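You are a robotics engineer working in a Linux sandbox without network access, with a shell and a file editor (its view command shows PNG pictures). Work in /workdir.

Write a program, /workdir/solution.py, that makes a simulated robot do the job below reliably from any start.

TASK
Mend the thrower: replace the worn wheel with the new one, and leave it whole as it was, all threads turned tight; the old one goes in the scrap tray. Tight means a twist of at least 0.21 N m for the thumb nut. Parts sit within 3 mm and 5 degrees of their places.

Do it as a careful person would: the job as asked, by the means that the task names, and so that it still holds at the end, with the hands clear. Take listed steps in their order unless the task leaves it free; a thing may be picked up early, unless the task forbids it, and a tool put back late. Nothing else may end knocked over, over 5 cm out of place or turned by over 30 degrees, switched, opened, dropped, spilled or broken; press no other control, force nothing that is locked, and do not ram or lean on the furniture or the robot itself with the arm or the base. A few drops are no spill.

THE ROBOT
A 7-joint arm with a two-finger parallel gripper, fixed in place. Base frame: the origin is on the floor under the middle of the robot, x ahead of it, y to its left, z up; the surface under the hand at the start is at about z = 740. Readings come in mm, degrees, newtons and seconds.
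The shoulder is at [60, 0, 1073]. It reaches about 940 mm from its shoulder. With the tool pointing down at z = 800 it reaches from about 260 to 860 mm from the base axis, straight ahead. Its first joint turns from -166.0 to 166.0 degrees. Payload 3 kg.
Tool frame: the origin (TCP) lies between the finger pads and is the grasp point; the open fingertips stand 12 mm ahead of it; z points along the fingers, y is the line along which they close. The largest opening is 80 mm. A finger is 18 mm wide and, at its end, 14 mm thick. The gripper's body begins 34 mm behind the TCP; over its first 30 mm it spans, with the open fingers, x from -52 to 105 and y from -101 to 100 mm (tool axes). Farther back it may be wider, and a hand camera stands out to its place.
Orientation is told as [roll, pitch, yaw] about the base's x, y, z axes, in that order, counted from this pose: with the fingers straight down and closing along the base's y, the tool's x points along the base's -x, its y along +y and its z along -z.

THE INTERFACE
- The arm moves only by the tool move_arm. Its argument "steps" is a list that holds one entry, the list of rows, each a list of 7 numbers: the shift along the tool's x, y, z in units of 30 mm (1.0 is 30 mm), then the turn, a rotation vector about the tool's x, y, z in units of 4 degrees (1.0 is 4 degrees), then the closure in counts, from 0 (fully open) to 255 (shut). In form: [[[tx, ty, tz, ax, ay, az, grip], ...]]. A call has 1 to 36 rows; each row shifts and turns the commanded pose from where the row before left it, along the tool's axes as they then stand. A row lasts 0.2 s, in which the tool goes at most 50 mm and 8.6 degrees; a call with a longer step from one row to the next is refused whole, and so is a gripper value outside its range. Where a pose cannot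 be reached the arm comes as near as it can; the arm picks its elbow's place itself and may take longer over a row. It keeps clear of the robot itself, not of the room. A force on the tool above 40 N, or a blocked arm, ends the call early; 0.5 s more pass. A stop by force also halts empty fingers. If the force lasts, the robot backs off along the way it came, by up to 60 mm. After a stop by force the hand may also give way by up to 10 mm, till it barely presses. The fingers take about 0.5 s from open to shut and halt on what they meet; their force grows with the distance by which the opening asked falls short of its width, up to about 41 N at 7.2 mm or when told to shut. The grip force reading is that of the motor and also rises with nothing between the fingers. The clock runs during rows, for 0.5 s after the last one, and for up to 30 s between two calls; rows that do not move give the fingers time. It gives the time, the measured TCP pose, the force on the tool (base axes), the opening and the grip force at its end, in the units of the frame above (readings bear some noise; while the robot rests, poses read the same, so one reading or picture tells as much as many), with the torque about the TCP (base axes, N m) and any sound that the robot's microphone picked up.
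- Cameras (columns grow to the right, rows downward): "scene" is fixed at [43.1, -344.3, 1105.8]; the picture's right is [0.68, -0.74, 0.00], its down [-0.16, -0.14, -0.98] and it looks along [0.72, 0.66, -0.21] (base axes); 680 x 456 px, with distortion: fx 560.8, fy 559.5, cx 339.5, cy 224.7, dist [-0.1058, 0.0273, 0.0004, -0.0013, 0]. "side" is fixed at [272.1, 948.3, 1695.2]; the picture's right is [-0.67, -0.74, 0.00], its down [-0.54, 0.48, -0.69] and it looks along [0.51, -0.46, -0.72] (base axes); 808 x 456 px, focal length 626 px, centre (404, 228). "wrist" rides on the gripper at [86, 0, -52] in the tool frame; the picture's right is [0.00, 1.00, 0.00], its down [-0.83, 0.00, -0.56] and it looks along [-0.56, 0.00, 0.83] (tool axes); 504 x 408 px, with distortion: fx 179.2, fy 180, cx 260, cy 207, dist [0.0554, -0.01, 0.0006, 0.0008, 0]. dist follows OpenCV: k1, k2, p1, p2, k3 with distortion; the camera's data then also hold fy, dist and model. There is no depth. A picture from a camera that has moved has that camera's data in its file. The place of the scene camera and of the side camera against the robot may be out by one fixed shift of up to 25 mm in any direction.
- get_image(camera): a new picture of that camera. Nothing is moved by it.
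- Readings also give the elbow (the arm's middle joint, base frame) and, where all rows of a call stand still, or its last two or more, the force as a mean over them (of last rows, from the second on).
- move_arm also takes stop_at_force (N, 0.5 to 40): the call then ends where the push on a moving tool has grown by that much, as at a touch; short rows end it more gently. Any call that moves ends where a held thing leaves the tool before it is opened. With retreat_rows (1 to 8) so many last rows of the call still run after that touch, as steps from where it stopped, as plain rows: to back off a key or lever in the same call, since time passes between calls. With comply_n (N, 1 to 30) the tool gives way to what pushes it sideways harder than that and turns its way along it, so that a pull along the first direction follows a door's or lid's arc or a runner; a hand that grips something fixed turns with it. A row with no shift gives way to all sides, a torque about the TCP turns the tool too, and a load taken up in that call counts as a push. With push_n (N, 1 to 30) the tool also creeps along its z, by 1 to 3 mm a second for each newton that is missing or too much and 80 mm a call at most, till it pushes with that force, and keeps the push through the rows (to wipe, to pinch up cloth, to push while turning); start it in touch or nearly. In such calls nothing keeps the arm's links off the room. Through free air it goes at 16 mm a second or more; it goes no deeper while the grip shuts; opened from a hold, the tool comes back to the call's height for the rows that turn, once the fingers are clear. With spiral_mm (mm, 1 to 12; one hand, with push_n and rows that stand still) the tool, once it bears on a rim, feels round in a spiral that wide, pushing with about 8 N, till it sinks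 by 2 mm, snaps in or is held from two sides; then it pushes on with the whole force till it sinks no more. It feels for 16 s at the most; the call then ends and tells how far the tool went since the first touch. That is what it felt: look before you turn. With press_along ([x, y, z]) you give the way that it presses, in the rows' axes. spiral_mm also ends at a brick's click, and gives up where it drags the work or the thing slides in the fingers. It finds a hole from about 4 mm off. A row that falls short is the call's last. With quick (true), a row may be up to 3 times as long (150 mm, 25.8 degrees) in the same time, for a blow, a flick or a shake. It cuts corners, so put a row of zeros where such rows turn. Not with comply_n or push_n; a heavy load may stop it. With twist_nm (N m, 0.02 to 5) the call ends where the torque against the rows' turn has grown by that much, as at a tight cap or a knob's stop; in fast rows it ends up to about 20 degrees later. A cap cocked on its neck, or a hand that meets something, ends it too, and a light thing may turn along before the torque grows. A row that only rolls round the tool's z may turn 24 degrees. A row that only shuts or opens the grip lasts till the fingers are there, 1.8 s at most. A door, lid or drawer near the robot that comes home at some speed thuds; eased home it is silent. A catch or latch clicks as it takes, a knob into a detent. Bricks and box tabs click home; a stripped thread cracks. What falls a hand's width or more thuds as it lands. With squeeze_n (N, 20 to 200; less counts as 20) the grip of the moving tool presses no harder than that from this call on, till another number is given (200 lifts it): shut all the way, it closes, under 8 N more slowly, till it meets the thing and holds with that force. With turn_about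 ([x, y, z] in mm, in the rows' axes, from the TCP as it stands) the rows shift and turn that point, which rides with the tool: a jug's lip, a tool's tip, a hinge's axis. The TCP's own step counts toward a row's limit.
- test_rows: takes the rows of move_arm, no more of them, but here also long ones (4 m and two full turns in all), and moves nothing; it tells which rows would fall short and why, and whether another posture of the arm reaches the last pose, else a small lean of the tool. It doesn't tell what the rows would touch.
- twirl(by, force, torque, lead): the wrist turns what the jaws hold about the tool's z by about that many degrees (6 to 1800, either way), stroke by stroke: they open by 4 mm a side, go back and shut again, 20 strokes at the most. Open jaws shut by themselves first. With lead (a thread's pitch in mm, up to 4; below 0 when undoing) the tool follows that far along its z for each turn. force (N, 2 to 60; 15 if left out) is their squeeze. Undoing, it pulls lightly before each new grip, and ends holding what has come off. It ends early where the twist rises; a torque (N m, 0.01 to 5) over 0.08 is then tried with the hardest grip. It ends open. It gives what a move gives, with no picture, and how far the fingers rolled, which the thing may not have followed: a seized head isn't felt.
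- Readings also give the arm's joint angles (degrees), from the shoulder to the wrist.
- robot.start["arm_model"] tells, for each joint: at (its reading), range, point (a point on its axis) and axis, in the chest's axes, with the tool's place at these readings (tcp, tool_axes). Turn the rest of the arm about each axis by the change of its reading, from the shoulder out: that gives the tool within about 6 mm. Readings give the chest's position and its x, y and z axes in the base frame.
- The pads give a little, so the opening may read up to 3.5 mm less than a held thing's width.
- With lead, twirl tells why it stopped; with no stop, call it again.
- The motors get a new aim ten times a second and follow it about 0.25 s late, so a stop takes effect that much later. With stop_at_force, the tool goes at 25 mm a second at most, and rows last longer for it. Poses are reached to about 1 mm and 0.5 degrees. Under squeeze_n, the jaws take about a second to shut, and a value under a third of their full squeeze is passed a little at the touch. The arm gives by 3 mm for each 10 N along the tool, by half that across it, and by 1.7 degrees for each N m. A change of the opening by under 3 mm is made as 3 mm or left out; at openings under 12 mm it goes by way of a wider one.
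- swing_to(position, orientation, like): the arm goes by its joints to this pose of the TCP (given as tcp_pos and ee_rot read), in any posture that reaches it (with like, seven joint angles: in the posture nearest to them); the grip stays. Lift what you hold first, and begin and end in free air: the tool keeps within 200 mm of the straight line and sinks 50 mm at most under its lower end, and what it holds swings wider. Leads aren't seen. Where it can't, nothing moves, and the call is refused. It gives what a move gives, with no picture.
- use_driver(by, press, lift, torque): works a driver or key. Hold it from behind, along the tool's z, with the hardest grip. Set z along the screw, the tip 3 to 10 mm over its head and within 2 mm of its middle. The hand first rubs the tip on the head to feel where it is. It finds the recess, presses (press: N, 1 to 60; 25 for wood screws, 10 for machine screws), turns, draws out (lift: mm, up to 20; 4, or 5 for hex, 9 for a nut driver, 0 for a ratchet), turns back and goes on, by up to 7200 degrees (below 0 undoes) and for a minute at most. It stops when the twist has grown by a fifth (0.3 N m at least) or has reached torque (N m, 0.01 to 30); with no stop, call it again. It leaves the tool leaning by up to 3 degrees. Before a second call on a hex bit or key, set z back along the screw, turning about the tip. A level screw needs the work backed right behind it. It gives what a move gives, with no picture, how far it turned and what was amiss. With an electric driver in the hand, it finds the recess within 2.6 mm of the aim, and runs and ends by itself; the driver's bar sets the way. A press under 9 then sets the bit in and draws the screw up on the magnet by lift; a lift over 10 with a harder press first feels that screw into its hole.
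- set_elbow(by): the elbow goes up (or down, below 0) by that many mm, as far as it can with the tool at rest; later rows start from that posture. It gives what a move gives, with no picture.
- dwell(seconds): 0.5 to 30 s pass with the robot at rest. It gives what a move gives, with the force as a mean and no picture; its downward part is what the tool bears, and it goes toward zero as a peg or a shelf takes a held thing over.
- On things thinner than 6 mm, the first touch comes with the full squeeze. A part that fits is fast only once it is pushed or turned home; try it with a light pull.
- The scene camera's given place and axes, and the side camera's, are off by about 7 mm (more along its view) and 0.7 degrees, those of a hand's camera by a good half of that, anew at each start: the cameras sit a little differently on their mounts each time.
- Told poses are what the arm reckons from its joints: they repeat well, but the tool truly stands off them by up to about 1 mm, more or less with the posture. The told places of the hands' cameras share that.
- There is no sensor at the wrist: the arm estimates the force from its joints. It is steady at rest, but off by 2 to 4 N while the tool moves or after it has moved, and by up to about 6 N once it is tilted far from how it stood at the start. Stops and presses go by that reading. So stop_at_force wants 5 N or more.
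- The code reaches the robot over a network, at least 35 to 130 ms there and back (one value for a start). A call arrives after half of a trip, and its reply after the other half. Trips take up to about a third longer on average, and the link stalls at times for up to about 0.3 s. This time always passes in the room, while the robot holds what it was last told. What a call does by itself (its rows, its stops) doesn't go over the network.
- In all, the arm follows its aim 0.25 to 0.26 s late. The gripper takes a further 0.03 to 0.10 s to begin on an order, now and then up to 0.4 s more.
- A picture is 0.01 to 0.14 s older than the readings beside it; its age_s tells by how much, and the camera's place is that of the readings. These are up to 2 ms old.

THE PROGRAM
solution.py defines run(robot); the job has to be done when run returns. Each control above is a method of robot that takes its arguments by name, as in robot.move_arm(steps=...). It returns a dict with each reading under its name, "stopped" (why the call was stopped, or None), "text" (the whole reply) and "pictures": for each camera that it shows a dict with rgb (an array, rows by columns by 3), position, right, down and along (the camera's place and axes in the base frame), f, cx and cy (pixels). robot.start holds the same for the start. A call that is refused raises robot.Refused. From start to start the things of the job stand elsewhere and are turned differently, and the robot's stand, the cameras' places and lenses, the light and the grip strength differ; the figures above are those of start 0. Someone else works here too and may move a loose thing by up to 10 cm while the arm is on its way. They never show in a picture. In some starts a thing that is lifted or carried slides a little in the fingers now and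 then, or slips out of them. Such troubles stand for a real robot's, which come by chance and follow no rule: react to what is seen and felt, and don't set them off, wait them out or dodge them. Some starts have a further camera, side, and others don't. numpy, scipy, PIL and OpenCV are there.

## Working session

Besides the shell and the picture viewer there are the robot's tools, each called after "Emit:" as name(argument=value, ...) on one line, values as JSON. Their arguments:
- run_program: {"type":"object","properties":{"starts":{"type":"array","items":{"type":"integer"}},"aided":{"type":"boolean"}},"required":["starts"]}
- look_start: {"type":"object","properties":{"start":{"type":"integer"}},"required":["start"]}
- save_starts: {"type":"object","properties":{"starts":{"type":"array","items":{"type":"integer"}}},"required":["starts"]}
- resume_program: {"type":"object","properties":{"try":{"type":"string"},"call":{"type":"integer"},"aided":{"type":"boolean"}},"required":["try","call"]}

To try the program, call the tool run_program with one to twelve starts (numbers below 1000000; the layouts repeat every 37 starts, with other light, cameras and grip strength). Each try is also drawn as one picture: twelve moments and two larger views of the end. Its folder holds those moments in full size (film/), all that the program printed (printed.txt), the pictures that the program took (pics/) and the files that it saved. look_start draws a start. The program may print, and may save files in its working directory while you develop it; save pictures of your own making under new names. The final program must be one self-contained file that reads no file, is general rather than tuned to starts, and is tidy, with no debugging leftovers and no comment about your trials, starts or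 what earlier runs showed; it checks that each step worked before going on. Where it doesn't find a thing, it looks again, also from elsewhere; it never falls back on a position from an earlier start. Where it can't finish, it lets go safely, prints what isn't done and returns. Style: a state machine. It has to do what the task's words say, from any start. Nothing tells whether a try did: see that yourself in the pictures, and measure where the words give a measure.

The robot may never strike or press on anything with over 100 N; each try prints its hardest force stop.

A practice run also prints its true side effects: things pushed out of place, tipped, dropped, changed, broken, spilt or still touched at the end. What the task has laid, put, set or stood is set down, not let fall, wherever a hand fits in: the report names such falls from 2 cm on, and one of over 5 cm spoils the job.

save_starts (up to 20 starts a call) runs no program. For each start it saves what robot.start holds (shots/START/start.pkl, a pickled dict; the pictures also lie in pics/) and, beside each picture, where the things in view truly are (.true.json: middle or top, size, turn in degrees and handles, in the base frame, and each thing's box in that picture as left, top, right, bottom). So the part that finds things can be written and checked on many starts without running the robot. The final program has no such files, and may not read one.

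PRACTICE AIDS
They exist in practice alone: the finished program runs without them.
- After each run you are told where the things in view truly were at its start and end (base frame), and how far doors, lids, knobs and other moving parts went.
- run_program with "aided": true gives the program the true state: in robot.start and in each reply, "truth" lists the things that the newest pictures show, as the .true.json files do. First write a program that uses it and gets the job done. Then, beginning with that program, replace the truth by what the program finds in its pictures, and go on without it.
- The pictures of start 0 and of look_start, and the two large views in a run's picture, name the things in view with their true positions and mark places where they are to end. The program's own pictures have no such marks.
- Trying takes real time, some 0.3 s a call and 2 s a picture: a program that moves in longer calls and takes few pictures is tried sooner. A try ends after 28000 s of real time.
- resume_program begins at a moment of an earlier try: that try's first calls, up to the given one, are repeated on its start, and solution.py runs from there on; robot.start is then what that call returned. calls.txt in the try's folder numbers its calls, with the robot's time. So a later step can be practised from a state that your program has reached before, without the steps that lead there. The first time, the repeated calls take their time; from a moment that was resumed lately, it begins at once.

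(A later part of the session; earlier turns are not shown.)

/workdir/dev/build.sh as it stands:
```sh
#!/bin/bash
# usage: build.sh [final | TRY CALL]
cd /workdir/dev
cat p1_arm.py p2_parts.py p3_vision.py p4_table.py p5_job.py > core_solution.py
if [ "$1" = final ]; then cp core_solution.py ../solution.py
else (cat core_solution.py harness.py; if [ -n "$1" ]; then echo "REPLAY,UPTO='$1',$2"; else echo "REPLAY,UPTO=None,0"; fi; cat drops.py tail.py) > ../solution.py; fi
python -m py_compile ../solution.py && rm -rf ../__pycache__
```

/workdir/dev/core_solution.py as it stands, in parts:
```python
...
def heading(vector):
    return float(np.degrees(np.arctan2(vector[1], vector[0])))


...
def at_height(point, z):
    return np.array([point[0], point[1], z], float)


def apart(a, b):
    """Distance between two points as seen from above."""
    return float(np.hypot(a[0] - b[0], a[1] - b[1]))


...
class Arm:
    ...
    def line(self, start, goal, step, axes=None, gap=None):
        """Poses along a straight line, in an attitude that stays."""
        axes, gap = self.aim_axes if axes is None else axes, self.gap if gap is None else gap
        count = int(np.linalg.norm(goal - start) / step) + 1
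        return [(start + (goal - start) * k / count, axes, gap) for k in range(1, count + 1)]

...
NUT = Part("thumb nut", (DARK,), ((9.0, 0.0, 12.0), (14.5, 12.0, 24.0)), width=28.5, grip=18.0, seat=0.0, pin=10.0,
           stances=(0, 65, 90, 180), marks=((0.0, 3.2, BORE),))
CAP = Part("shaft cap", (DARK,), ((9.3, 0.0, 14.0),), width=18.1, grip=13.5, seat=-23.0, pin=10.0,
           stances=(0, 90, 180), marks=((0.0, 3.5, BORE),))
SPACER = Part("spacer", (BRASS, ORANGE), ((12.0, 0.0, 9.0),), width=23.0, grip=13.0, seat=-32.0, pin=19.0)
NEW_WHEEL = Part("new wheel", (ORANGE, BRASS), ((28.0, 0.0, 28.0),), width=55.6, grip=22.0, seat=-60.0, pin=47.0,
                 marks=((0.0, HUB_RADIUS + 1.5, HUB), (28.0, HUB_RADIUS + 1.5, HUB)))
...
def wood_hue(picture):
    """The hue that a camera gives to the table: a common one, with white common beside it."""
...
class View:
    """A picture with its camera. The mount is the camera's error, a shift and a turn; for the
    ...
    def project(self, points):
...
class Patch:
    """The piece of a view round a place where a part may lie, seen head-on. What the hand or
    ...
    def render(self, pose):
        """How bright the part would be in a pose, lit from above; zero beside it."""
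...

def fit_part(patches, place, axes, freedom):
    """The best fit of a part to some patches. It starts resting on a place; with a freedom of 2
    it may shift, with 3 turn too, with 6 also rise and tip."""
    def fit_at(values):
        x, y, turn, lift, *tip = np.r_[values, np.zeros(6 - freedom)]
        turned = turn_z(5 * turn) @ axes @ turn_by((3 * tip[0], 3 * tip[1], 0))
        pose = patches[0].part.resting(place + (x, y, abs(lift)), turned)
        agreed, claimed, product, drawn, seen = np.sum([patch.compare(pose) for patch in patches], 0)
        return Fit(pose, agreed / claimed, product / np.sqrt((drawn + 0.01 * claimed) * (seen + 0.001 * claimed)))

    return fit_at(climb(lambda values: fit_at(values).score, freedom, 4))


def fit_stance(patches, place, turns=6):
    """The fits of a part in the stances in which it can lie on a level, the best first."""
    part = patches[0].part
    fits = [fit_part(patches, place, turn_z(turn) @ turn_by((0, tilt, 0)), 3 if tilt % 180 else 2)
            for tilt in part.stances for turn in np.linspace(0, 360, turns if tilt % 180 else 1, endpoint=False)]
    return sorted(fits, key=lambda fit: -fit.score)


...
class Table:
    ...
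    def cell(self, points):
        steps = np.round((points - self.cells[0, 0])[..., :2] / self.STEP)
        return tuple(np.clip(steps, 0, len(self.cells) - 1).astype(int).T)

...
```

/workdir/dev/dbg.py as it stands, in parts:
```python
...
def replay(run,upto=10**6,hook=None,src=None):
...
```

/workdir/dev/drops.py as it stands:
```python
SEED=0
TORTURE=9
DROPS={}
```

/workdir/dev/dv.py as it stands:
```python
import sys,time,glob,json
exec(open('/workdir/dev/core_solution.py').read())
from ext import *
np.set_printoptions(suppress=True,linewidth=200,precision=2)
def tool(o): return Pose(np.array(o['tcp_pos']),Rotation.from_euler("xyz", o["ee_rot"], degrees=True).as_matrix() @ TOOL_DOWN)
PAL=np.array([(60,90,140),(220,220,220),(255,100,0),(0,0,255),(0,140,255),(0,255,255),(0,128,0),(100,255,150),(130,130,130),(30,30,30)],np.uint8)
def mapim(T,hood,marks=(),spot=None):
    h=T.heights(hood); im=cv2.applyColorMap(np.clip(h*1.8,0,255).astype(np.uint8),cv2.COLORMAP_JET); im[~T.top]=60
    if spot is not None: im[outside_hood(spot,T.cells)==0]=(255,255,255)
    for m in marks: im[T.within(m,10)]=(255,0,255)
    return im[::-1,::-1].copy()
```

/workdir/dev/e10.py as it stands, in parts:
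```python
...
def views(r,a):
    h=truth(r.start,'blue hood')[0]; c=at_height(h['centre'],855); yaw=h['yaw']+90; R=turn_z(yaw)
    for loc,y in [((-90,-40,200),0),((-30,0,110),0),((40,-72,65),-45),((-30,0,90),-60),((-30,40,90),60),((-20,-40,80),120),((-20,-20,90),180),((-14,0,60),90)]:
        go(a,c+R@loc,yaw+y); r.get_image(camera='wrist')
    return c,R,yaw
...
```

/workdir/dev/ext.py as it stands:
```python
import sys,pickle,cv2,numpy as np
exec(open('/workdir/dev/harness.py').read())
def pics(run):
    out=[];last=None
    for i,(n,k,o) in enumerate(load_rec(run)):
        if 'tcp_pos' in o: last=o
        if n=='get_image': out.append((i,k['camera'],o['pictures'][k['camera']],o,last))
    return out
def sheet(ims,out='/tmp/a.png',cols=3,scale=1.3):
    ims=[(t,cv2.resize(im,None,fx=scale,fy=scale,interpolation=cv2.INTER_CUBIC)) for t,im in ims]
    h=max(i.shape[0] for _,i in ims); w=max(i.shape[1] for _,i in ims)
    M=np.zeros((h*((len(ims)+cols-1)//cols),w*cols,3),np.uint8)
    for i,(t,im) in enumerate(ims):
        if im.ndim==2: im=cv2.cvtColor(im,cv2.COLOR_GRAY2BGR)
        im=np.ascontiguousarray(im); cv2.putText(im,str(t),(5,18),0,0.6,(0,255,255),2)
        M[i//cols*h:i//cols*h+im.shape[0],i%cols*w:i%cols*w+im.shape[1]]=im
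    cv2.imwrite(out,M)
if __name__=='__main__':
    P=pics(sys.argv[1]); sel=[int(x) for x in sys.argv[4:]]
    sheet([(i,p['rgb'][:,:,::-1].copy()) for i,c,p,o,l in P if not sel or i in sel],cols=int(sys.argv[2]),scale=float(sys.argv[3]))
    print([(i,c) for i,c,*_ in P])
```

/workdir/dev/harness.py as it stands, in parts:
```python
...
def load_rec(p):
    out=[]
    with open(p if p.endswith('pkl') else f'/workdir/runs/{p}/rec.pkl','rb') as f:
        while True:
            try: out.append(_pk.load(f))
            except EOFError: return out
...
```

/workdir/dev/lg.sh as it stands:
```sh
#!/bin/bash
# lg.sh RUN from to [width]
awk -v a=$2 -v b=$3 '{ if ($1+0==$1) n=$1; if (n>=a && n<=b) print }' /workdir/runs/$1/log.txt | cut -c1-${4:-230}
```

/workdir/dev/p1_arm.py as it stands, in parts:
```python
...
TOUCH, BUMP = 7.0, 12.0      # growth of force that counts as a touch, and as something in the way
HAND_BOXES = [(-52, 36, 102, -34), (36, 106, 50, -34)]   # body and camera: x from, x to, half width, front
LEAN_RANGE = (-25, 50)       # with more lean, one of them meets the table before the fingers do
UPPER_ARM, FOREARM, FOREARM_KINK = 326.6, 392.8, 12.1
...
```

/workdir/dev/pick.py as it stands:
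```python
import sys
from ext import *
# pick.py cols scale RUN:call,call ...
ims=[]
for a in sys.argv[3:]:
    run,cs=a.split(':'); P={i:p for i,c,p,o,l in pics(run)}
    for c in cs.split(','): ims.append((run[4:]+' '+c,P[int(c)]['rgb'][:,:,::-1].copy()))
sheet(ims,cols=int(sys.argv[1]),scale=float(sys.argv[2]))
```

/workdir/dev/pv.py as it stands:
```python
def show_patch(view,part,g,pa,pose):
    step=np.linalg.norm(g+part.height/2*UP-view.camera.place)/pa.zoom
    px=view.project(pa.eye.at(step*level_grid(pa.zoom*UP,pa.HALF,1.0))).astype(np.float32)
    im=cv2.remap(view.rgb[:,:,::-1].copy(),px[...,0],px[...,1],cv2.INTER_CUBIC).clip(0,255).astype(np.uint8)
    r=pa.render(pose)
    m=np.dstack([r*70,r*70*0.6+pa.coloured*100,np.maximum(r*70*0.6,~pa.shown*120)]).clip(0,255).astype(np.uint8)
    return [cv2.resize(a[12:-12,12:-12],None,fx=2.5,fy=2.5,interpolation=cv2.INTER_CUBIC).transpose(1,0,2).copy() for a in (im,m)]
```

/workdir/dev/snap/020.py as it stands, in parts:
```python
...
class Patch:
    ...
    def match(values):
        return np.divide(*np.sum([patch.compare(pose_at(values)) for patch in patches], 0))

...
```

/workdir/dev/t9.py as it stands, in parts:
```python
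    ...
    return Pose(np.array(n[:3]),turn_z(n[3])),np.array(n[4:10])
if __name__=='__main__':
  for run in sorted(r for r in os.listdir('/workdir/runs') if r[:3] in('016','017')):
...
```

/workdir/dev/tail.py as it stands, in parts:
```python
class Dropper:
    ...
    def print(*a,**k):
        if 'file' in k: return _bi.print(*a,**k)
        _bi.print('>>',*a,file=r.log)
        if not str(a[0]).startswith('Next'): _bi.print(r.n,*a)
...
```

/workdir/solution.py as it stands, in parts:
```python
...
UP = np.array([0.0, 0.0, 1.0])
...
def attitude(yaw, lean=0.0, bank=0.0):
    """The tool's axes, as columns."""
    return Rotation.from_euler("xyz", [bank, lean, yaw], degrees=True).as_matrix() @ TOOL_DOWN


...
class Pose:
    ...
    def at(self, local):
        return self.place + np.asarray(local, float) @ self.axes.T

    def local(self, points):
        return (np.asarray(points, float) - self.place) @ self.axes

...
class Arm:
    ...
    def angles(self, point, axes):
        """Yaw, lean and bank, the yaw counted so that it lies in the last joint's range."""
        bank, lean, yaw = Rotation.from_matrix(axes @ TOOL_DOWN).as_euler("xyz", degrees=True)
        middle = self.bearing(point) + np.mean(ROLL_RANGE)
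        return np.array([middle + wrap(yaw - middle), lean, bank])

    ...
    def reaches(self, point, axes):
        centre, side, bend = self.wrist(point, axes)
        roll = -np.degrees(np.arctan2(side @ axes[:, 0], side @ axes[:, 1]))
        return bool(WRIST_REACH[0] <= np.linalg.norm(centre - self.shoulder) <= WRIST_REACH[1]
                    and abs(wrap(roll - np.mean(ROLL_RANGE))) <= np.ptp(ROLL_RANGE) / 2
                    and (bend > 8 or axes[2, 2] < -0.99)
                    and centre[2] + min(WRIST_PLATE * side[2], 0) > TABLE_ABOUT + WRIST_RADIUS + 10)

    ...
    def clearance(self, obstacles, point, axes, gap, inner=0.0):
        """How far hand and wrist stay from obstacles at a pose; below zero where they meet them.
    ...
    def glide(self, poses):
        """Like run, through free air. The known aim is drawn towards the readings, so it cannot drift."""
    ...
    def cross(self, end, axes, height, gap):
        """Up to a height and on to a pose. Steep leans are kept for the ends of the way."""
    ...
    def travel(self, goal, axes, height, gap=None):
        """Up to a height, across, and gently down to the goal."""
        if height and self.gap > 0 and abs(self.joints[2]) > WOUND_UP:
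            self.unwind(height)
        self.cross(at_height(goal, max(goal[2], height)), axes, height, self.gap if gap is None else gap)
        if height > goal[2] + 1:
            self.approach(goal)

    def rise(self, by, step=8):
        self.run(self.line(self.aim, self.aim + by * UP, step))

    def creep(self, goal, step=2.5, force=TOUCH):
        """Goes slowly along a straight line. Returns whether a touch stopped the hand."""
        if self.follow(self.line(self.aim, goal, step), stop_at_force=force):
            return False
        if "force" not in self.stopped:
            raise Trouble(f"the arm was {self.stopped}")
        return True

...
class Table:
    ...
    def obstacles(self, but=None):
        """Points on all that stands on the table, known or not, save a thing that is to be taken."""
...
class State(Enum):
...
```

```bash
cd /workdir/dev; cat > probe.py <<'EOF'
class Job(Job):
    def choose_wheel(s):
        a=s.arm; T=s.table.thrower
        obs=s.table.obstacles(); top=T.at((56,-72,8))
        obs=obs[(np.linalg.norm((obs-top)[:,:2],axis=1)>9)&(np.linalg.norm((obs-top)[:,:2],axis=1)<300)]
        # views of the hand
        for yaw in (-60,-15,30,75,120):
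            a.travel(np.array([330.,-60,1050]),attitude(yaw),s.cruise,40)
            s.robot.get_image(camera='scene')
        ys=[0,14,28,42,60,80,98]
        for k,y in enumerate(ys):
            xs=[-54,-47,-40,-33,-26,-19,19,26,33,40,50,60,70,80,90,100,108]
            if y>50: xs=[-47,-40,-33,-26,-19,0,19,26,33,40,60,86]
            out=[]
            for x in xs[::1 if k%2==0 else -1]:
                best=None
                for yaw in range(-90,270,15):
                    ax=attitude(yaw); p=top-ax@(x,y,-34)
                    if not a.reaches(p,ax) or not a.reaches(p+40*UP,ax): continue
                    d=-99
                    for dd in (0,8,16,24,32):
                        if a.clearance(obs,p-dd*UP,ax,0)<3: break
                        d=dd
                    sc=d-0.03*abs(a.angles(p,ax)[0]-a.yaw)
                    if best is None or sc>best[0]: best=(sc,d,p,ax)
                sc,d,p,ax=best
                if d<0: out.append((x,None)); continue
                a.cross(p+20*UP if a.angles(p,ax)[0]==a.yaw else p+62*UP,ax,top[2]+28,0)
                a.glide([(p+8*UP,ax,0)])
                t=a.creep(p-d*UP,2,6)
                z=Pose(a.pos,a.axes).local(top)[2]
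                out.append((x,('%.0f'%z)+('' if t else '>')))
                a.rise(max(top[2]+28-a.aim[2],5),12)
            print('y',y,' '.join(f'{x}:{z}' for x,z in sorted(out)))
        return State.DONE
EOF
sed -i 's/TORTURE=9/TORTURE=0/' drops.py; ./build.sh; cat probe.py >> ../solution.py; python -m py_compile ../solution.py; rm -rf ../__pycache__
```

```text
(no output)
```

Emit:
run_program(starts=[100], aided=true)

```text
start 100: the program ran to its end; ended at 1205 s after 519 calls; force stops 0; side effects: none; picture: runs/026_start100/film.png
truly, at the start (base frame, mm): new wheel middle [651.0, 83.0, 754.0], turned -130.0 degrees; blue hood middle [625.0, 300.0, 831.0], turned -90.0 degrees; thumb nut middle [681.0, 372.0, 867.0], turned -90.0 degrees; thumb nut middle [681.0, 228.0, 867.0], turned -90.0 degrees; thrower scrap top [715.0, -120.0, 744.0], turned -90.0 degrees
truly, at the end (base frame, mm): drive wheel middle [600.0, 357.0, 809.0], turned -90.0 degrees; brass spacer middle [600.0, 357.0, 827.0], turned -90.0 degrees; new wheel middle [651.0, 83.0, 754.0], turned -130.0 degrees; brass spacer middle [600.0, 243.0, 827.0], turned -90.0 degrees; blue hood middle [516.0, 625.0, 788.0], turned 1.0 degrees; shaft cap middle [600.0, 357.0, 839.0], turned -90.0 degrees; shaft cap middle [600.0, 243.0, 839.0], turned -90.0 degrees; thumb nut middle [455.0, 390.0, 752.0], turned -120.0 degrees; thumb nut middle [456.0, 291.0, 752.0], turned -111.0 degrees; worn wheel middle [600.0, 243.0, 809.0], turned -90.0 degrees; thrower scrap top [715.0, -120.0, 744.0], turned -90.0 degrees; ball thrower leaflet middle [960.0, 589.0, 873.0], turned -77.0 degrees; tennis ball middle [1015.0, -60.0, 776.0], turned -90.0 degrees;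 tennis ball middle [940.0, -100.0, 776.0], turned -90.0 degrees; scrap tray middle [715.0, -120.0, 755.0], turned -90.0 degrees; green ball tray middle [975.0, -140.0, 765.0], turned -90.0 degrees
0 cwd /workdir/runs/026_start100
27 The new wheel is upright on the table, with room round it, tilted by 0 degrees.
171 y 0 -54:-57 -47:-43 -40:-43 -33:-43 -26:-57> -19:-39 19:-39 26:-58> 33:-59> 40:-67> 50:-66> 60:-67> 70:-67> 80:-56 90:-49 100:-53 108:-64
239 y 14 -54:-57 -47:-43 -40:-43 -33:-43 -26:-57 -19:-34 19:-37 26:-59> 33:-58> 40:-67> 50:-66> 60:-65> 70:-67> 80:-56 90:-49 100:-61 108:-64>
307 y 28 -54:-66> -47:-66> -40:-65> -33:-58> -26:-58> -19:-38 19:-40 26:-58> 33:-58> 40:-66> 50:-66> 60:-65> 70:-65> 80:-65> 90:-65> 100:-66> 108:-66>
375 y 42 -54:-67> -47:-67> -40:-67> -33:-67> -26:-67> -19:-33 19:-43 26:-64> 33:-65> 40:-64> 50:-65> 60:-65> 70:-66> 80:-66> 90:-66> 100:-66> 108:-66>
423 y 60 -47:-66> -40:-67> -33:-66> -26:-66> -19:-35 0:-32 19:-43 26:-66> 33:-66> 40:-66> 60:-66> 86:-66>
471 y 80 -47:-66> -40:-66> -33:-67> -26:-66> -19:-33 0:-33 19:-47 26:-64> 33:-65> 40:-65> 60:-66> 86:-66>
519 y 98 -47:-67> -40:-67> -33:-67> -26:-66> -19:-42 0:-36 19:-50 26:-66> 33:-66> 40:-66> 60:-66> 86:-66>
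519 The thrower is mended.
519 thrower (array([625.11, 299.95, 855.3 ]), 0.43) mount [ 3.43  1.57 10.71  0.78  0.35 -0.57] clock [809. 254. 891.] 519
```

```bash
cd /workdir/dev; cat > hv.py <<'EOF'
from dv import *
from ext import load_rec,sheet
R=load_rec('026_start100'); ims=[]
BOX=[(-21,21,102,-33,-56),(-33,33,104,-56,-100),(-53,-28,22,-42,-70),(74,107,24,-48,-80)]
for i,(n,k,o) in enumerate(R):
    if n=='get_image' and k['camera']=='scene':
        p=o['pictures']['scene']; last=R[i-1][2]
        v=View(p,wood_hue(p)); tool=Pose(np.array(last['tcp_pos']),attitude(*last['ee_rot'][::-1]))
        c=v.project(tool.at((0,0,-70))).astype(int); im=cv2.resize(p['rgb'][:,:,::-1].copy(),None,fx=1,fy=1)
        for x0,x1,h,f,b in BOX:
            P=v.project(tool.at([(x,y,z) for x in (x0,x1) for y in (-h,h) for z in (f,b)]))
            for a in range(8):
                for d in (1,2,4):
                    if not a&d: cv2.line(im,tuple(P[a].astype(int)),tuple(P[a|d].astype(int)),(0,0,255),1)
        im=np.pad(im,((200,200),(200,200),(0,0)))[c[1]+50:c[1]+330,c[0]+20:c[0]+380]
        ims.append((str(i),im))
sheet(ims,cols=3,scale=1.2)
EOF
python hv.py
```

```text
(no output)
```

View /tmp/a.png

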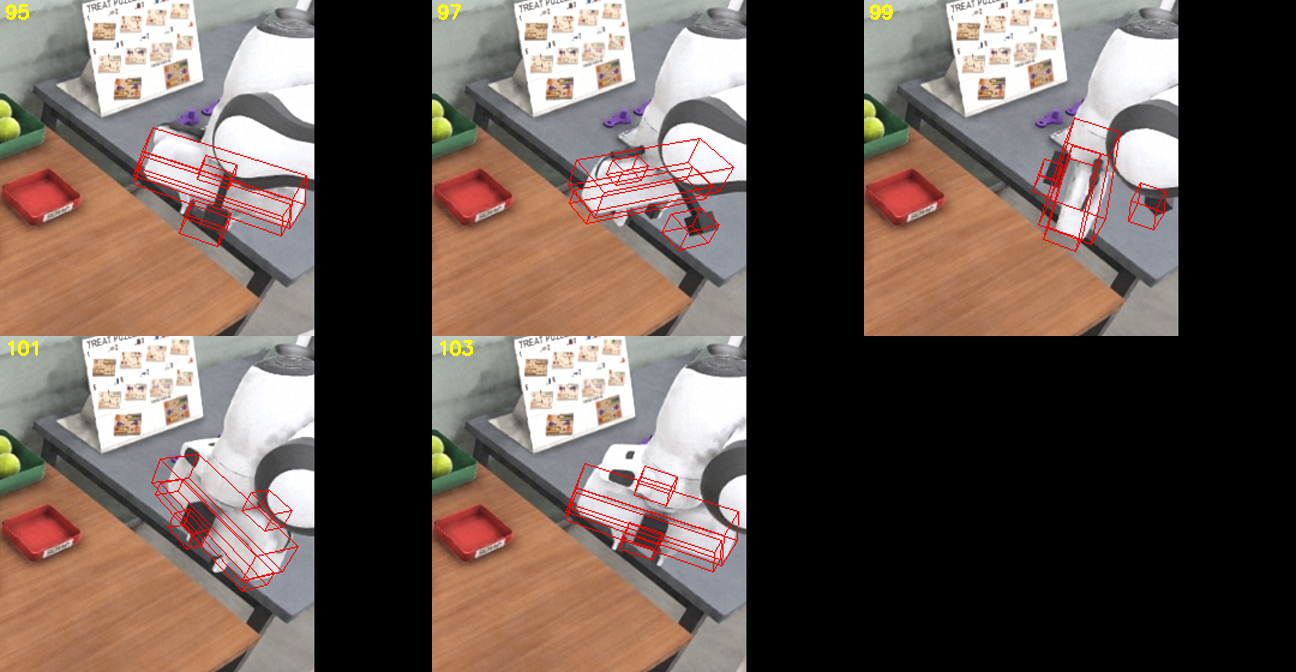

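```bash
cd /workdir/dev; python - <<'EOF'
s=open('p1_arm.py').read()
s=s.replace('''HAND_BOXES = [(-52, 36, 102, -34), (36, 106, 50, -34)]   # body and camera: x from, x to, half width, front
''','''# The hand as boxes in the tool's frame that are open to the back: x from, x to, half width, front.
HAND_BOXES = [(-22, 22, 102, -33), (-33, 33, 104, -54), (-53, 0, 22, -42),   # body
              (74, 107, 22, -48), (0, 100, 16, -64), (-80, 60, 75, -105)]    # camera, its stalk, flange
''')
open('p1_arm.py','w').write(s)
EOF
./build.sh; cat > mp.py <<'EOF'
# mp.py RUN:call ... map of obstacles, replayed with the run's own program
from dbg import *
def draw(G,j):
    t=j.table; o=t.obstacles(); h=np.zeros(t.bare.shape); np.maximum.at(h,t.cell(o),o[:,2]-t.z)
    im=np.zeros((*h.shape,3),np.uint8); im[t.top]=(70,70,70); im[t.bare]=(60,100,150); im[t.bare&~t.top]=(30,50,75)
    im[h>1]=(0,200,0); im[h>40]=(255,200,0); im[h>85]=(255,0,0); im[h>200]=(0,0,255); 
    return cv2.resize(im[::-1,::-1],None,fx=2,fy=2,interpolation=0)
if __name__=='__main__':
    ims=[]
    for a in sys.argv[1:]:
        run,c=a.split(':'); G,j,fr=replay(run,int(c)); ims.append((a,draw(G,j)))
    sheet(ims,cols=3,scale=0.8)
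EOF
python mp.py 026_start100:28 026_start100:92; cp /tmp/a.png /tmp/b.png; python pick.py 3 0.9 026_start100:2,18,20
```

```text
Traceback (most recent call last):
  File "/workdir/dev/pick.py", line 7, in <module>
    for c in cs.split(','): ims.append((run[4:]+' '+c,P[int(c)]['rgb'][:,:,::-1].copy()))
                                                      ~^^^^^^^^
KeyError: 20
```

View /tmp/b.png

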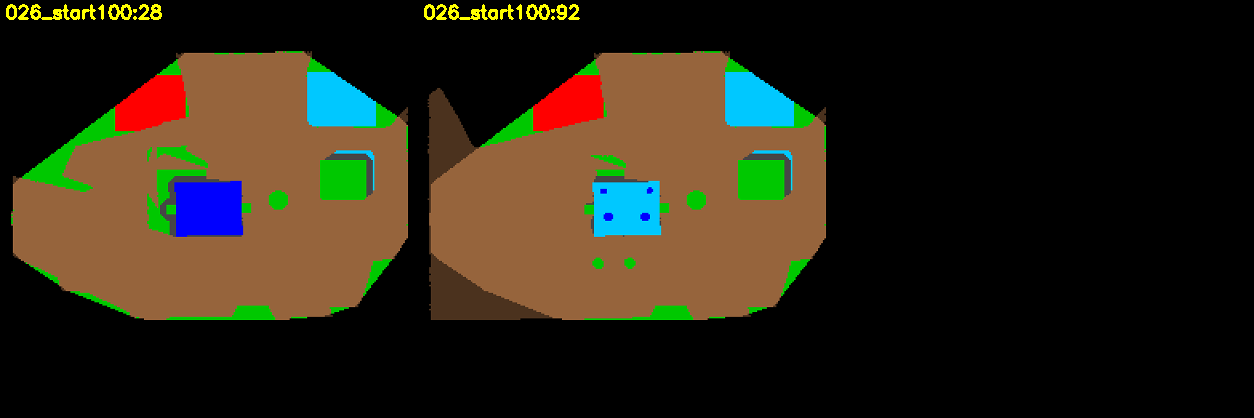

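```bash
cd /workdir/dev; ./lg.sh 024_start5 520 552 170 | grep -v "approach/creep" ; ./lg.sh 024_start9 680 730 170 | grep -v "approach/creep" | grep -v examine
```

```text
521 scrap_wheel/put_aside/pick_up/sees/look PIC 
522 search/look_down_on/look_from/travel/cross/glide 1159.2 12 p 621.5 419.0 960.7 r 0.2 -0.1 36.5 F -0.8 0.2 -1.2 Mz 0.15 op 80.0 0.1  
523 ick_up/locate/search/look_down_on/look_from/look PIC 
524 k_up/locate/examine/look_from/travel/cross/glide 1161.0 4 p 653.9 443.4 900.0 r 0.2 -0.1 36.7 F -0.1 1.3 0.9 Mz 0.11 op 80.0 0.0  
526 /put_aside/pick_up/locate/examine/look_from/look PIC 
527 k_up/locate/examine/look_from/travel/cross/glide 1166.0 13 p 575.8 421.4 901.2 r 0.0 0.0 -43.3 F 1.5 1.1 0.6 Mz -0.01 op 80.0 0.0  
529 /put_aside/pick_up/locate/examine/look_from/look PIC 
530 k_up/locate/examine/look_from/travel/cross/glide 1173.6 29 p 627.1 394.5 900.3 r 0.1 0.1 166.8 F -2.4 1.2 -0.5 Mz 0.02 op 80.0 0.1  
532 /put_aside/pick_up/locate/examine/look_from/look PIC 
>> The thumb nut is found somewhere else, tilted by 180 degrees.
533 scrap_wheel/put_aside/pick_up/travel/cross/glide 1180.2 12 p 597.9 401.1 901.1 r 0.2 -0.1 100.1 F -0.6 0.3 0.4 Mz -0.06 op 46.0 0.0  
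535 scrap_wheel/put_aside/pick_up/sees/look PIC 
536 search/look_down_on/look_from/travel/cross/glide 1185.5 12 p 621.8 419.2 961.0 r 0.0 -0.1 36.7 F -2.5 1.5 0.6 Mz -0.01 op 80.0 0.1  
537 ick_up/locate/search/look_down_on/look_from/look PIC 
538 k_up/locate/examine/look_from/travel/cross/glide 1187.3 4 p 654.0 442.7 900.4 r 0.0 0.0 36.8 F -1.7 2.1 -0.3 Mz 0.12 op 80.0 0.0  
540 /put_aside/pick_up/locate/examine/look_from/look PIC 
541 k_up/locate/examine/look_from/travel/cross/glide 1192.3 13 p 575.8 421.5 901.0 r 0.0 -0.2 -43.2 F -0.7 1.6 -1.1 Mz 0.03 op 80.0 0.0  
543 /put_aside/pick_up/locate/examine/look_from/look PIC 
544 k_up/locate/examine/look_from/travel/cross/glide 1199.9 29 p 626.9 394.0 900.9 r 0.0 0.0 167.0 F -2.4 -1.0 0.7 Mz 0.01 op 80.0 0.1  
546 /put_aside/pick_up/locate/examine/look_from/look PIC 
>> The thumb nut is found somewhere else, tilted by 180 degrees.
547 scrap_wheel/put_aside/pick_up/travel/cross/glide 1206.7 12 p 597.2 401.6 901.5 r -0.1 0.1 99.9 F -2.0 1.2 -0.3 Mz -0.04 op 46.0 0.1  
549 scrap_wheel/put_aside/pick_up/sees/look PIC 
550 search/look_down_on/look_from/travel/cross/glide 1211.9 12 p 621.6 419.6 961.2 r 0.3 0.0 36.9 F -1.4 0.8 -2.6 Mz -0.04 op 80.0 0.1  
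551 ick_up/locate/search/look_down_on/look_from/look PIC 
552 k_up/locate/examine/look_from/travel/cross/glide 1213.8 4 p 654.0 443.1 900.5 r -0.2 0.1 36.6 F -1.1 -0.3 1.4 Mz 0.15 op 80.0 0.2  
>> The shaft cap is found somewhere else, tilted by 180 degrees.
683 scrap_wheel/put_aside/pick_up/travel/cross/glide 1566.4 20 p 533.1 226.3 901.9 r 0.0 40.1 70.0 F 2.6 0.7 0.2 Mz -0.25 op 27.0 0.0  
685 scrap_wheel/put_aside/pick_up/sees/look PIC 
>> Another look is needed: something is in the hand's way.
689 scrap_wheel/put_aside/pick_up/free_hand/set_gap 1574.2 1 p 532.8 228.6 820.4 r -0.4 40.0 69.8 F 1.3 0.1 0.2 Mz -0.19 op 27.0 0.6 sque=200  
690 scrap_wheel/put_aside/pick_up/free_hand/rise 1576.2 7 p 533.2 228.1 900.5 r -0.3 40.0 69.8 F -0.6 0.6 1.4 Mz -0.12 op 27.0 0.1  
691 search/look_down_on/look_from/travel/cross/glide 1579.2 12 p 560.0 241.2 960.7 r 0.1 0.0 25.7 F 2.1 2.1 1.5 Mz 0.01 op 79.9 0.0  
692 ick_up/locate/search/look_down_on/look_from/look PIC 
>> The shaft cap is found somewhere else, tilted by 180 degrees.
702 scrap_wheel/put_aside/pick_up/travel/cross/glide 1606.7 13 p 533.1 227.0 901.3 r -0.1 29.9 90.1 F 1.1 0.9 1.1 Mz -0.21 op 36.4 0.1  
704 scrap_wheel/put_aside/pick_up/sees/look PIC 
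705 search/look_down_on/look_from/travel/cross/glide 1614.1 14 p 560.0 240.3 960.1 r -0.2 0.1 25.6 F 0.7 0.5 0.6 Mz -0.03 op 79.9 0.0  
706 ick_up/locate/search/look_down_on/look_from/look PIC 
>> The shaft cap is found somewhere else, tilted by 180 degrees.
716 scrap_wheel/put_aside/pick_up/travel/cross/glide 1641.8 13 p 533.1 227.4 900.7 r 0.0 30.0 90.2 F 1.3 0.4 1.5 Mz -0.27 op 36.4 0.1  
718 scrap_wheel/put_aside/pick_up/sees/look PIC 
719 search/look_down_on/look_from/travel/cross/glide 1649.2 14 p 560.5 239.2 960.8 r 0.0 -0.1 25.5 F 0.8 -0.1 1.0 Mz -0.1 op 79.9 0.2  
720 ick_up/locate/search/look_down_on/look_from/look PIC 
>> The shaft cap is found somewhere else, tilted by 180 degrees.
730 scrap_wheel/put_aside/pick_up/travel/cross/glide 1676.7 13 p 533.3 226.9 901.8 r -0.1 30.1 89.8 F 0.5 1.0 1.0 Mz -0.14 op 36.5 0.1  
```

```bash
cd /workdir/dev; cat > sv.py <<'EOF'
# sv.py RUN:call ... shows the patch of a "sees" picture
from dbg import *
import dv
ims=[]
for a in sys.argv[1:]:
    run,c=a.split(':'); c=int(c); got={}
    def hook(G,j,f):
        fp=G['fit_part']
        def fit_part(patches,place,axes,freedom):
            r=fp(patches,place,axes,freedom)
            if f.n==c and freedom==2 and not got: got.update(p=patches[0],place=place,r=r,axes=axes)
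            return r
        G['fit_part']=fit_part
    G,j,fr=replay(run,c,hook); p=got['p']; r=got['r']; o=j.robot.R[c][2]
    print(a,got['place'],r.pose.place,round(r.match,2),round(r.shading,2),[(t['name'],t['centre'],t.get('tilt')) for t in o.get('truth',[]) if np.linalg.norm(np.subtract(t.get('centre',(0,0,0)),got['place']))<40])
    ims.append((a[4:],o['pictures']['wrist']['rgb'][:,:,::-1].copy()))
    im=np.dstack([p.coloured*255,(p.render(r.pose)>0)*120,~p.shown*200]).astype(np.uint8)
    ims.append(('',cv2.resize(im,(504,408),interpolation=0)))
sheet(ims,cols=4,scale=0.65)
EOF
python sv.py 024_start5:521 024_start9:704
```

```text
Traceback (most recent call last):
  File "/workdir/dev/sv.py", line 14, in <module>
    G,j,fr=replay(run,c,hook); p=got['p']; r=got['r']; o=j.robot.R[c][2]
           ~~~~~~^^^^^^^^^^^^
  File "/workdir/dev/dbg.py", line 26, in replay
    try: j.run()
         ~~~~~^^
  File "<string>", line 1827, in run
  File "<string>", line 1807, in recover
  File "<string>", line 1197, in free_hand
  File "<string>", line 315, in set_gap
  File "<string>", line 228, in run
  File "<string>", line 215, in follow
  File "/workdir/dev/dbg.py", line 14, in call
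    s.n+=1; nm,kk,o=s.R[s.n]; assert nm==name,(s.n,nm,name)
                                     ^^^^^^^^
AssertionError: (126, 'get_image', 'move_arm')
```

View /tmp/a.png

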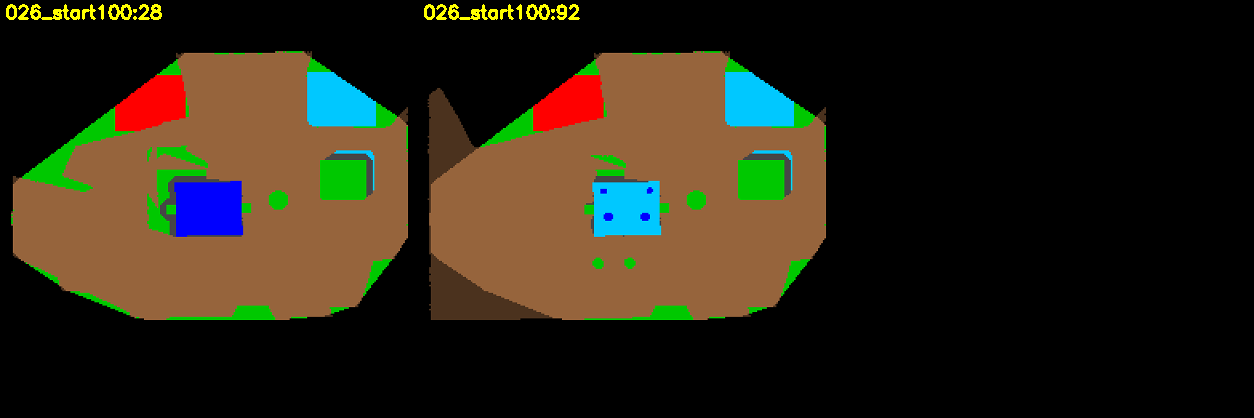

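```bash
cd /workdir/dev; cat > sv.py <<'EOF'
# sv.py RUN:call:part ... fits a part at its true place in one recorded picture
from dv import *
from ext import load_rec,sheet
import re
P={'nut':NUT,'cap':CAP,'spacer':SPACER,'wheel':NEW_WHEEL}
def view_at(run,R,c):
    last=open(f'../runs/{run}/printed.txt').read().split('mount [')[1].split(']')[0]; m=np.array(last.split(),float)
    p=R[c][2]['pictures']['wrist']; k=c
    while 'tcp_pos' not in R[k][2]: k-=1
    o=R[k][2]
    return View(p,wood_hue(R[0][2]['pictures']['wrist']),m,Pose(np.array(o['tcp_pos']),attitude(*o['ee_rot'][::-1])),o['opening'])
if __name__=='__main__':
  ims=[]
  for a in sys.argv[1:]:
    run,c,nm=a.split(':'); c=int(c); R=load_rec(run); v=view_at(run,R,c); part=P[nm]
    t=min([t for t in R[c][2]['truth'] if t['name'].endswith(nm)],key=lambda t:apart(t['centre'],v.tool.place))
    z=740 if t['centre'][2]<775 else 783
    g=at_height(t['centre'],z); p=Patch(v,part,g,[]); fs=fit_stance([p],g); r=[f for f in fs if abs(f.pose.tilt-t['tilt'])<10 or 180 not in part.stances][0]
    print(a,t,r.pose.place,round(r.match,2),round(r.shading,2))
    ims.append((a[4:],R[c][2]['pictures']['wrist']['rgb'][:,:,::-1].copy()))
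    im=np.dstack([p.coloured*255,(p.render(r.pose)>0)*120,~p.shown*200]).astype(np.uint8)
    ims.append(('',cv2.resize(im,(504,408),interpolation=0)))
  sheet(ims,cols=4,scale=0.65)
EOF
python sv.py 024_start5:521:nut 024_start9:704:cap 024_start9:685:cap 024_start8:380:cap 2>&1 | cut -c1-300; ./lg.sh 024_start9 685 689 200;  ./lg.sh 024_start8 372 390 200
```

```text
Traceback (most recent call last):
  File "/workdir/dev/sv.py", line 16, in <module>
    t=min([t for t in R[c][2]['truth'] if t['name'].endswith(nm)],key=lambda t:apart(t['centre'],v.tool.place))
ValueError: min() iterable argument is empty
685 scrap_wheel/put_aside/pick_up/sees/look PIC 
686 crap_wheel/put_aside/pick_up/take/approach/creep 1571.3 1 p 532.4 228.3 821.8 r 0.0 40.1 70.0 F 0.8 0.7 -1.3 Mz -0.12 op 27.0 0.1 stop=12.0  
687 crap_wheel/put_aside/pick_up/take/approach/creep 1572.4 14 p 533.9 229.3 820.7 r -0.4 40.0 69.7 F 0.7 0.9 0.3 Mz -0.08 op 26.8 0.1 stop=12.0 stopped in row 3: TOUCH 
688 crap_wheel/put_aside/pick_up/take/approach/creep 1573.5 13 p 533.9 229.0 820.5 r -0.5 40.0 69.7 F 1.2 0.4 0.4 Mz -0.22 op 26.8 0.1 stop=12.0 stopped in row 3: TOUCH 
>> Another look is needed: something is in the hand's way.
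689 scrap_wheel/put_aside/pick_up/free_hand/set_gap 1574.2 1 p 532.8 228.6 820.4 r -0.4 40.0 69.8 F 1.3 0.1 0.2 Mz -0.19 op 27.0 0.6 sque=200  
372 ap_wheel/put_aside/pick_up/travel/approach/creep 969.1 17 p 532.1 463.4 821.0 r -0.2 -15.0 5.3 F 1.5 -0.7 3.3 Mz 0.22 op 35.8 0.0 stop=12.0  
373 scrap_wheel/put_aside/pick_up/sees/look PIC 
374 crap_wheel/put_aside/pick_up/take/approach/creep 970.1 1 p 531.9 463.4 821.1 r -0.1 -14.9 5.3 F 1.5 -0.8 3.3 Mz 0.22 op 35.8 0.0 stop=12.0  
375 crap_wheel/put_aside/pick_up/take/approach/creep 972.5 14 p 531.5 463.2 793.1 r -0.3 -14.9 5.3 F 0.0 0.0 3.2 Mz 0.13 op 36.0 0.8 stop=12.0 stopped in row 9: TOUCH 
376 crap_wheel/put_aside/pick_up/take/approach/creep 973.6 8 p 531.4 463.3 793.0 r -0.5 -15.0 5.1 F 0.7 0.0 1.8 Mz 0.05 op 35.8 0.2 stop=12.0 stopped in row 3: TOUCH 
>> Another look is needed: something is in the hand's way.
377 scrap_wheel/put_aside/pick_up/free_hand/set_gap 974.4 1 p 531.5 463.4 793.1 r -0.4 -15.0 5.1 F 0.2 -0.1 2.1 Mz 0.04 op 35.8 0.1 sque=200  
378 scrap_wheel/put_aside/pick_up/free_hand/rise 977.0 10 p 531.7 463.1 901.0 r -0.4 -15.0 5.1 F 0.0 0.8 0.3 Mz 0.26 op 35.8 0.1  
379 search/look_down_on/look_from/travel/cross/glide 979.3 8 p 546.3 482.3 961.6 r -0.2 0.1 44.8 F 0.1 0.4 1.8 Mz -0.01 op 79.7 0.1  
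380 ick_up/locate/search/look_down_on/look_from/look PIC 
381 k_up/locate/examine/look_from/travel/cross/glide 981.7 4 p 583.1 512.5 901.1 r 0.3 -0.1 44.7 F -0.6 -0.5 1.1 Mz -0.07 op 79.7 0.0  
382 p/locate/examine/look_from/travel/approach/creep 984.0 8 p 582.3 512.7 864.3 r 0.3 -0.1 44.7 F 1.9 0.0 3.2 Mz 0.01 op 79.7 0.0 stop=12.0  
383 /put_aside/pick_up/locate/examine/look_from/look PIC 
384 k_up/locate/examine/look_from/travel/cross/glide 987.6 14 p 507.9 480.9 901.0 r 0.3 0.1 -35.5 F 2.8 -0.2 1.8 Mz 0.11 op 79.7 0.0  
385 p/locate/examine/look_from/travel/approach/creep 991.0 14 p 508.5 480.6 834.4 r 0.3 0.1 -35.4 F 1.5 1.2 2.8 Mz 0.07 op 79.7 0.1 stop=12.0  
386 /put_aside/pick_up/locate/examine/look_from/look PIC 
387 k_up/locate/examine/look_from/travel/cross/glide 998.2 31 p 562.3 460.9 901.5 r 0.1 0.2 174.3 F 0.8 -1.3 0.8 Mz 0.03 op 79.7 0.0  
388 p/locate/examine/look_from/travel/approach/creep 1000.4 8 p 562.2 460.9 864.1 r 0.1 0.1 174.2 F 2.5 0.0 2.7 Mz -0.2 op 79.7 0.0 stop=12.0  
389 /put_aside/pick_up/locate/examine/look_from/look PIC 
>> The shaft cap is found somewhere else, tilted by 90 degrees.
390 scrap_wheel/put_aside/pick_up/travel/cross/glide 1007.6 27 p 531.6 463.3 901.9 r 0.0 -14.7 8.5 F 1.8 -0.1 1.7 Mz 0.05 op 35.8 0.1  
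```

```bash
cd /workdir/dev; python pick.py 3 0.85 024_start5:521,523 024_start9:685,692,704 024_start8:373; python - <<'EOF'
from ext import load_rec
R=load_rec('024_start9')
for c in (684,686,687,688): print(R[c][2]['joint angles'],R[c][2]['text'][:330].replace('\n',' '))
print([ (t['name'],t.get('centre')) for t in R[692][2].get('truth',[])])
EOF
```

```text
[23.9, 36.5, 10.4, 104.8, -29.2, 76.3, -19.2] clock: 1570.4 tcp_pos: [534.0, 226.7, 822.8] ee_rot: [-0.1, 40.0, 70.0] wrist_force: [2.6, 1.5, 1.5] moment: [-0.14, 0.0, -0.18] opening: 27.0 grasp_force: 0.1 joint angles: [23.9, 36.5, 10.4, 104.8, -29.2, 76.3, -19.2] elbow: [285.1, 116.0, 1279.0] joints allow a turn about the tool's z of: [190.0, -200.0] chest position: [-0.2
[24.0, 36.5, 10.5, 104.9, -29.1, 76.3, -19.1] clock: 1571.3 tcp_pos: [532.4, 228.3, 821.8] ee_rot: [0.0, 40.1, 70.0] wrist_force: [0.8, 0.7, -1.3] moment: [-0.11, -0.12, -0.12] opening: 27.0 grasp_force: 0.1 joint angles: [24.0, 36.5, 10.5, 104.9, -29.1, 76.3, -19.1] elbow: [285.0, 117.1, 1279.0] joints allow a turn about the tool's z of: [190.0, -200.0] chest position: [-0
[24.2, 36.8, 10.4, 104.6, -29.3, 76.2, -18.8] clock: 1572.4 tcp_pos: [533.9, 229.3, 820.7] ee_rot: [-0.4, 40.0, 69.7] wrist_force: [0.7, 0.9, 0.3] moment: [-0.07, -0.12, -0.08] opening: 26.8 grasp_force: 0.1 joint angles: [24.2, 36.8, 10.4, 104.6, -29.3, 76.2, -18.8] elbow: [286.1, 118.1, 1277.0] joints allow a turn about the tool's z of: [190.0, -200.0] chest position: [-0
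[24.2, 36.8, 10.3, 104.6, -29.3, 76.2, -18.8] clock: 1573.5 tcp_pos: [533.9, 229.0, 820.5] ee_rot: [-0.5, 40.0, 69.7] wrist_force: [1.2, 0.4, 0.4] moment: [0.01, -0.08, -0.22] opening: 26.8 grasp_force: 0.1 joint angles: [24.2, 36.8, 10.3, 104.6, -29.3, 76.2, -18.8] elbow: [286.1, 118.1, 1277.0] joints allow a turn about the tool's z of: [190.0, -200.0] chest position: [-0.
[]
```

View /tmp/a.png

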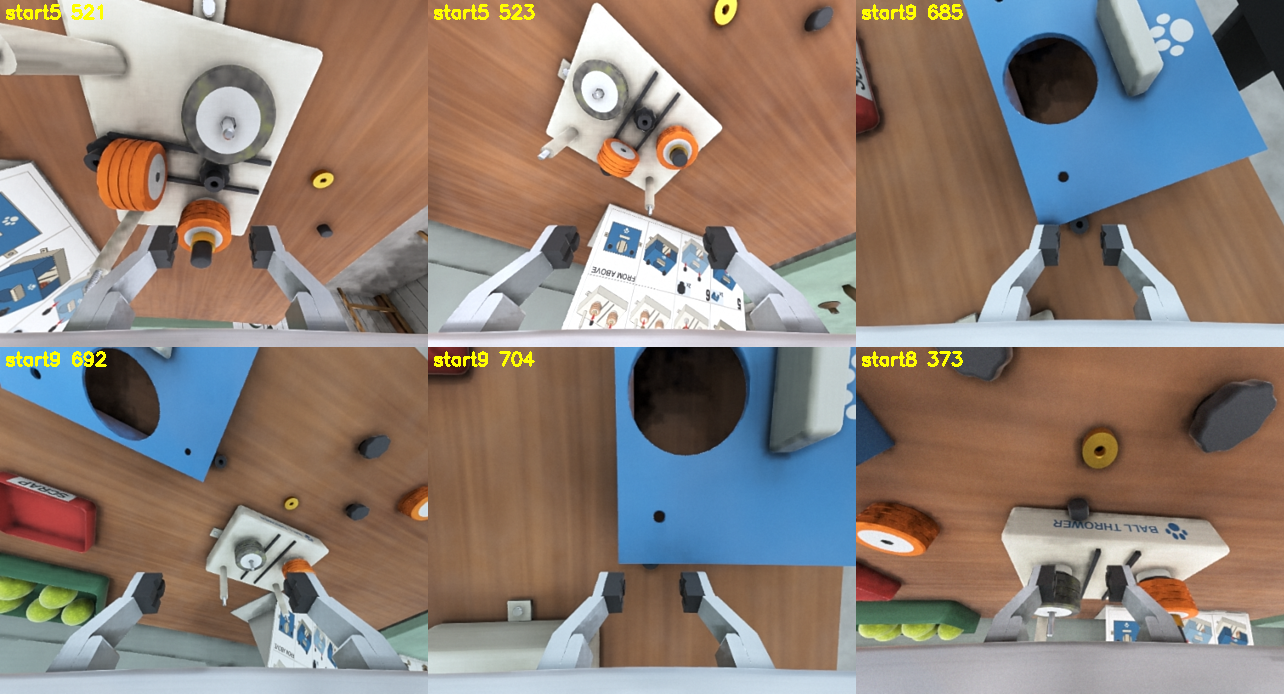

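```bash
cd /workdir/dev; cat > tri.py <<'EOF'
# collects the picture triples of all examines with a truth into data/tri.pkl
from dv import *
from ext import load_rec
import glob,pickle,re
out=[]
for d in sorted(glob.glob('../runs/02[0-4]_*'))+sorted(sum([glob.glob(f'../runs/{a}_*') for a in sys.argv[1:]],[])):
    run=d.split('/')[-1]
    try: m=np.array(open(d+'/printed.txt').read().split('mount [')[1].split(']')[0].split(),float)
    except Exception: continue
    L=open(d+'/log.txt').read().splitlines(); R=load_rec(run); wood=wood_hue(R[0][2]['pictures']['wrist']); cs=[]; seen=[]
    for l in L:
        if 'examine/look_from/look PIC' in l: cs.append(int(l.split()[0]))
        mm=re.match(r'>> The (.*) is (found|upright).*tilted by (\d+)',l)
        if mm and len(cs)>=3:
            nm=mm.group(1); views=[]
            for c in cs[-3:]:
                k=c
                while 'tcp_pos' not in R[k][2]: k-=1
                o=R[k][2]; views.append((R[c][2]['pictures']['wrist'],np.array(o['tcp_pos']),attitude(*o['ee_rot'][::-1]),o['opening']))
            mid=(views[1][1]+views[2][1])/2
            tr=[t for c in cs[-3:] for t in R[c][2].get('truth',[]) if t['name'].endswith(nm) and apart(t['centre'],mid)<35]
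            if tr and tr[0]['centre'][2]<772 and (tr[0]['centre'],tr[0]['tilt']) not in seen and nm in('thumb nut','shaft cap'):
                seen.append((tr[0]['centre'],tr[0]['tilt']))
                out.append(dict(run=run,call=cs[-3],part=nm,views=views,wood=wood,mount=m,truth=tr[0],said=int(mm.group(3))))
            cs=[]
pickle.dump(out,open('data/tri.pkl','wb')); print(len(out))
import collections
print(collections.Counter((e['part'],round(e['truth']['tilt']/5)*5,e['said']) for e in out))
EOF
python tri.py; cat pv.py
```

```text
79
Counter({('shaft cap', 90, 90): 23, ('thumb nut', 65, 65): 13, ('thumb nut', 0, 0): 12, ('shaft cap', 0, 0): 11, ('thumb nut', 180, 180): 7, ('thumb nut', 65, 90): 4, ('thumb nut', 95, 90): 4, ('shaft cap', 180, 180): 3, ('thumb nut', 0, 177): 1, ('shaft cap', 180, 119): 1})
def show_patch(view,part,g,pa,pose):
    step=np.linalg.norm(g+part.height/2*UP-view.camera.place)/pa.zoom
    px=view.project(pa.eye.at(step*level_grid(pa.zoom*UP,pa.HALF,1.0))).astype(np.float32)
    im=cv2.remap(view.rgb[:,:,::-1].copy(),px[...,0],px[...,1],cv2.INTER_CUBIC).clip(0,255).astype(np.uint8)
    r=pa.render(pose)
    m=np.dstack([r*70,r*70*0.6+pa.coloured*100,np.maximum(r*70*0.6,~pa.shown*120)]).clip(0,255).astype(np.uint8)
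    return [cv2.resize(a[12:-12,12:-12],None,fx=2.5,fy=2.5,interpolation=cv2.INTER_CUBIC).transpose(1,0,2).copy() for a in (im,m)]
```

```bash
cd /workdir/dev; cat > t18.py <<'EOF'
from dv import *
import pickle
exec(open('pv.py').read())
E=pickle.load(open('data/tri.pkl','rb')); P={'thumb nut':NUT,'shaft cap':CAP}; ims=[]; bad=0
show=len(sys.argv)>1; marg=[]
for e in E:
    t=e['truth']; part=P[e['part']]
    if show and abs(t['tilt']-e['said'])<10 and str(e['call']) not in sys.argv: continue
    views=[View(p,e['wood'],e['mount'],Pose(a,b),op) for p,a,b,op in e['views']]; g=at_height(t['centre'],740.2)
    patches=[Patch(v,part,g,[]) for v in views]; fits=fit_stance(patches,g); best={}
    for x in fits: best.setdefault(round(x.pose.tilt),x)
    f=fits[0]; good=min(best,key=lambda k:abs(k-t['tilt'])); m=best[good].score-max(x.score for k,x in best.items() if k!=good); marg.append((e['part'],good,m,best[good].match))
    if show or m<0.015: print(e['run'],e['call'],e['part'],t['centre'],t['tilt'],t['yaw'],{k:f'{x.match:.2f}/{x.shading:.2f}' for k,x in best.items()},f.pose.at(part.height/2*UP).round(),round(heading(f.pose.axes[:,2])))
    if show:
        for v,pa in zip(views,patches): ims+=[(str(e['call']),x) for x in show_patch(v,part,g,pa,best[good].pose)]
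for k in sorted({m[:2] for m in marg}): a=np.array([m[2:] for m in marg if m[:2]==k]); print(k,len(a),'margin min %.3f med %.3f'%(a[:,0].min(),np.median(a[:,0])),'match min %.2f med %.2f'%(a[:,1].min(),np.median(a[:,1])))
if ims: sheet(ims,cols=6,scale=1)
EOF
python t18.py show
```

```text
020_start11 74 thumb nut [457.0, 340.0, 752.0] 0 -113.0 {0: '0.88/0.82', 90: '0.78/0.62', 65: '0.79/0.57', 180: '0.63/0.09'} [456. 340. 752.] 0
020_start5 109 shaft cap [475.0, 432.0, 747.0] 180 -164.0 {180: '0.80/0.79', 0: '0.80/0.42', 90: '0.81/0.05'} [474. 432. 747.] 0
024_start0 469 thumb nut [621.0, 409.0, 753.0] 65 -80.0 {90: '0.68/0.51', 0: '0.72/0.31', 65: '0.68/0.40', 180: '0.62/-0.12'} [617. 406. 755.] 90
024_start0 593 thumb nut [642.0, 155.0, 753.0] 65 -89.0 {90: '0.81/0.48', 65: '0.87/0.25', 0: '0.79/0.37', 180: '0.72/-0.10'} [642. 157. 755.] -80
024_start8 201 thumb nut [469.0, 389.0, 753.0] 65 -165.0 {90: '0.80/0.47', 65: '0.80/0.43', 0: '0.78/0.34', 180: '0.72/0.01'} [463. 389. 755.] 24
024_start8 229 thumb nut [471.0, 388.0, 753.0] 65 174.0 {90: '0.81/0.40', 65: '0.81/0.38', 0: '0.79/0.33', 180: '0.72/0.08'} [466. 387. 755.] 33
('shaft cap', 180) 1 margin min 0.113 med 0.113 match min 0.80 med 0.80
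('thumb nut', 0) 1 margin min 0.157 med 0.157 match min 0.88 med 0.88
('thumb nut', 65) 4 margin min -0.028 med -0.012 match min 0.68 med 0.81
```

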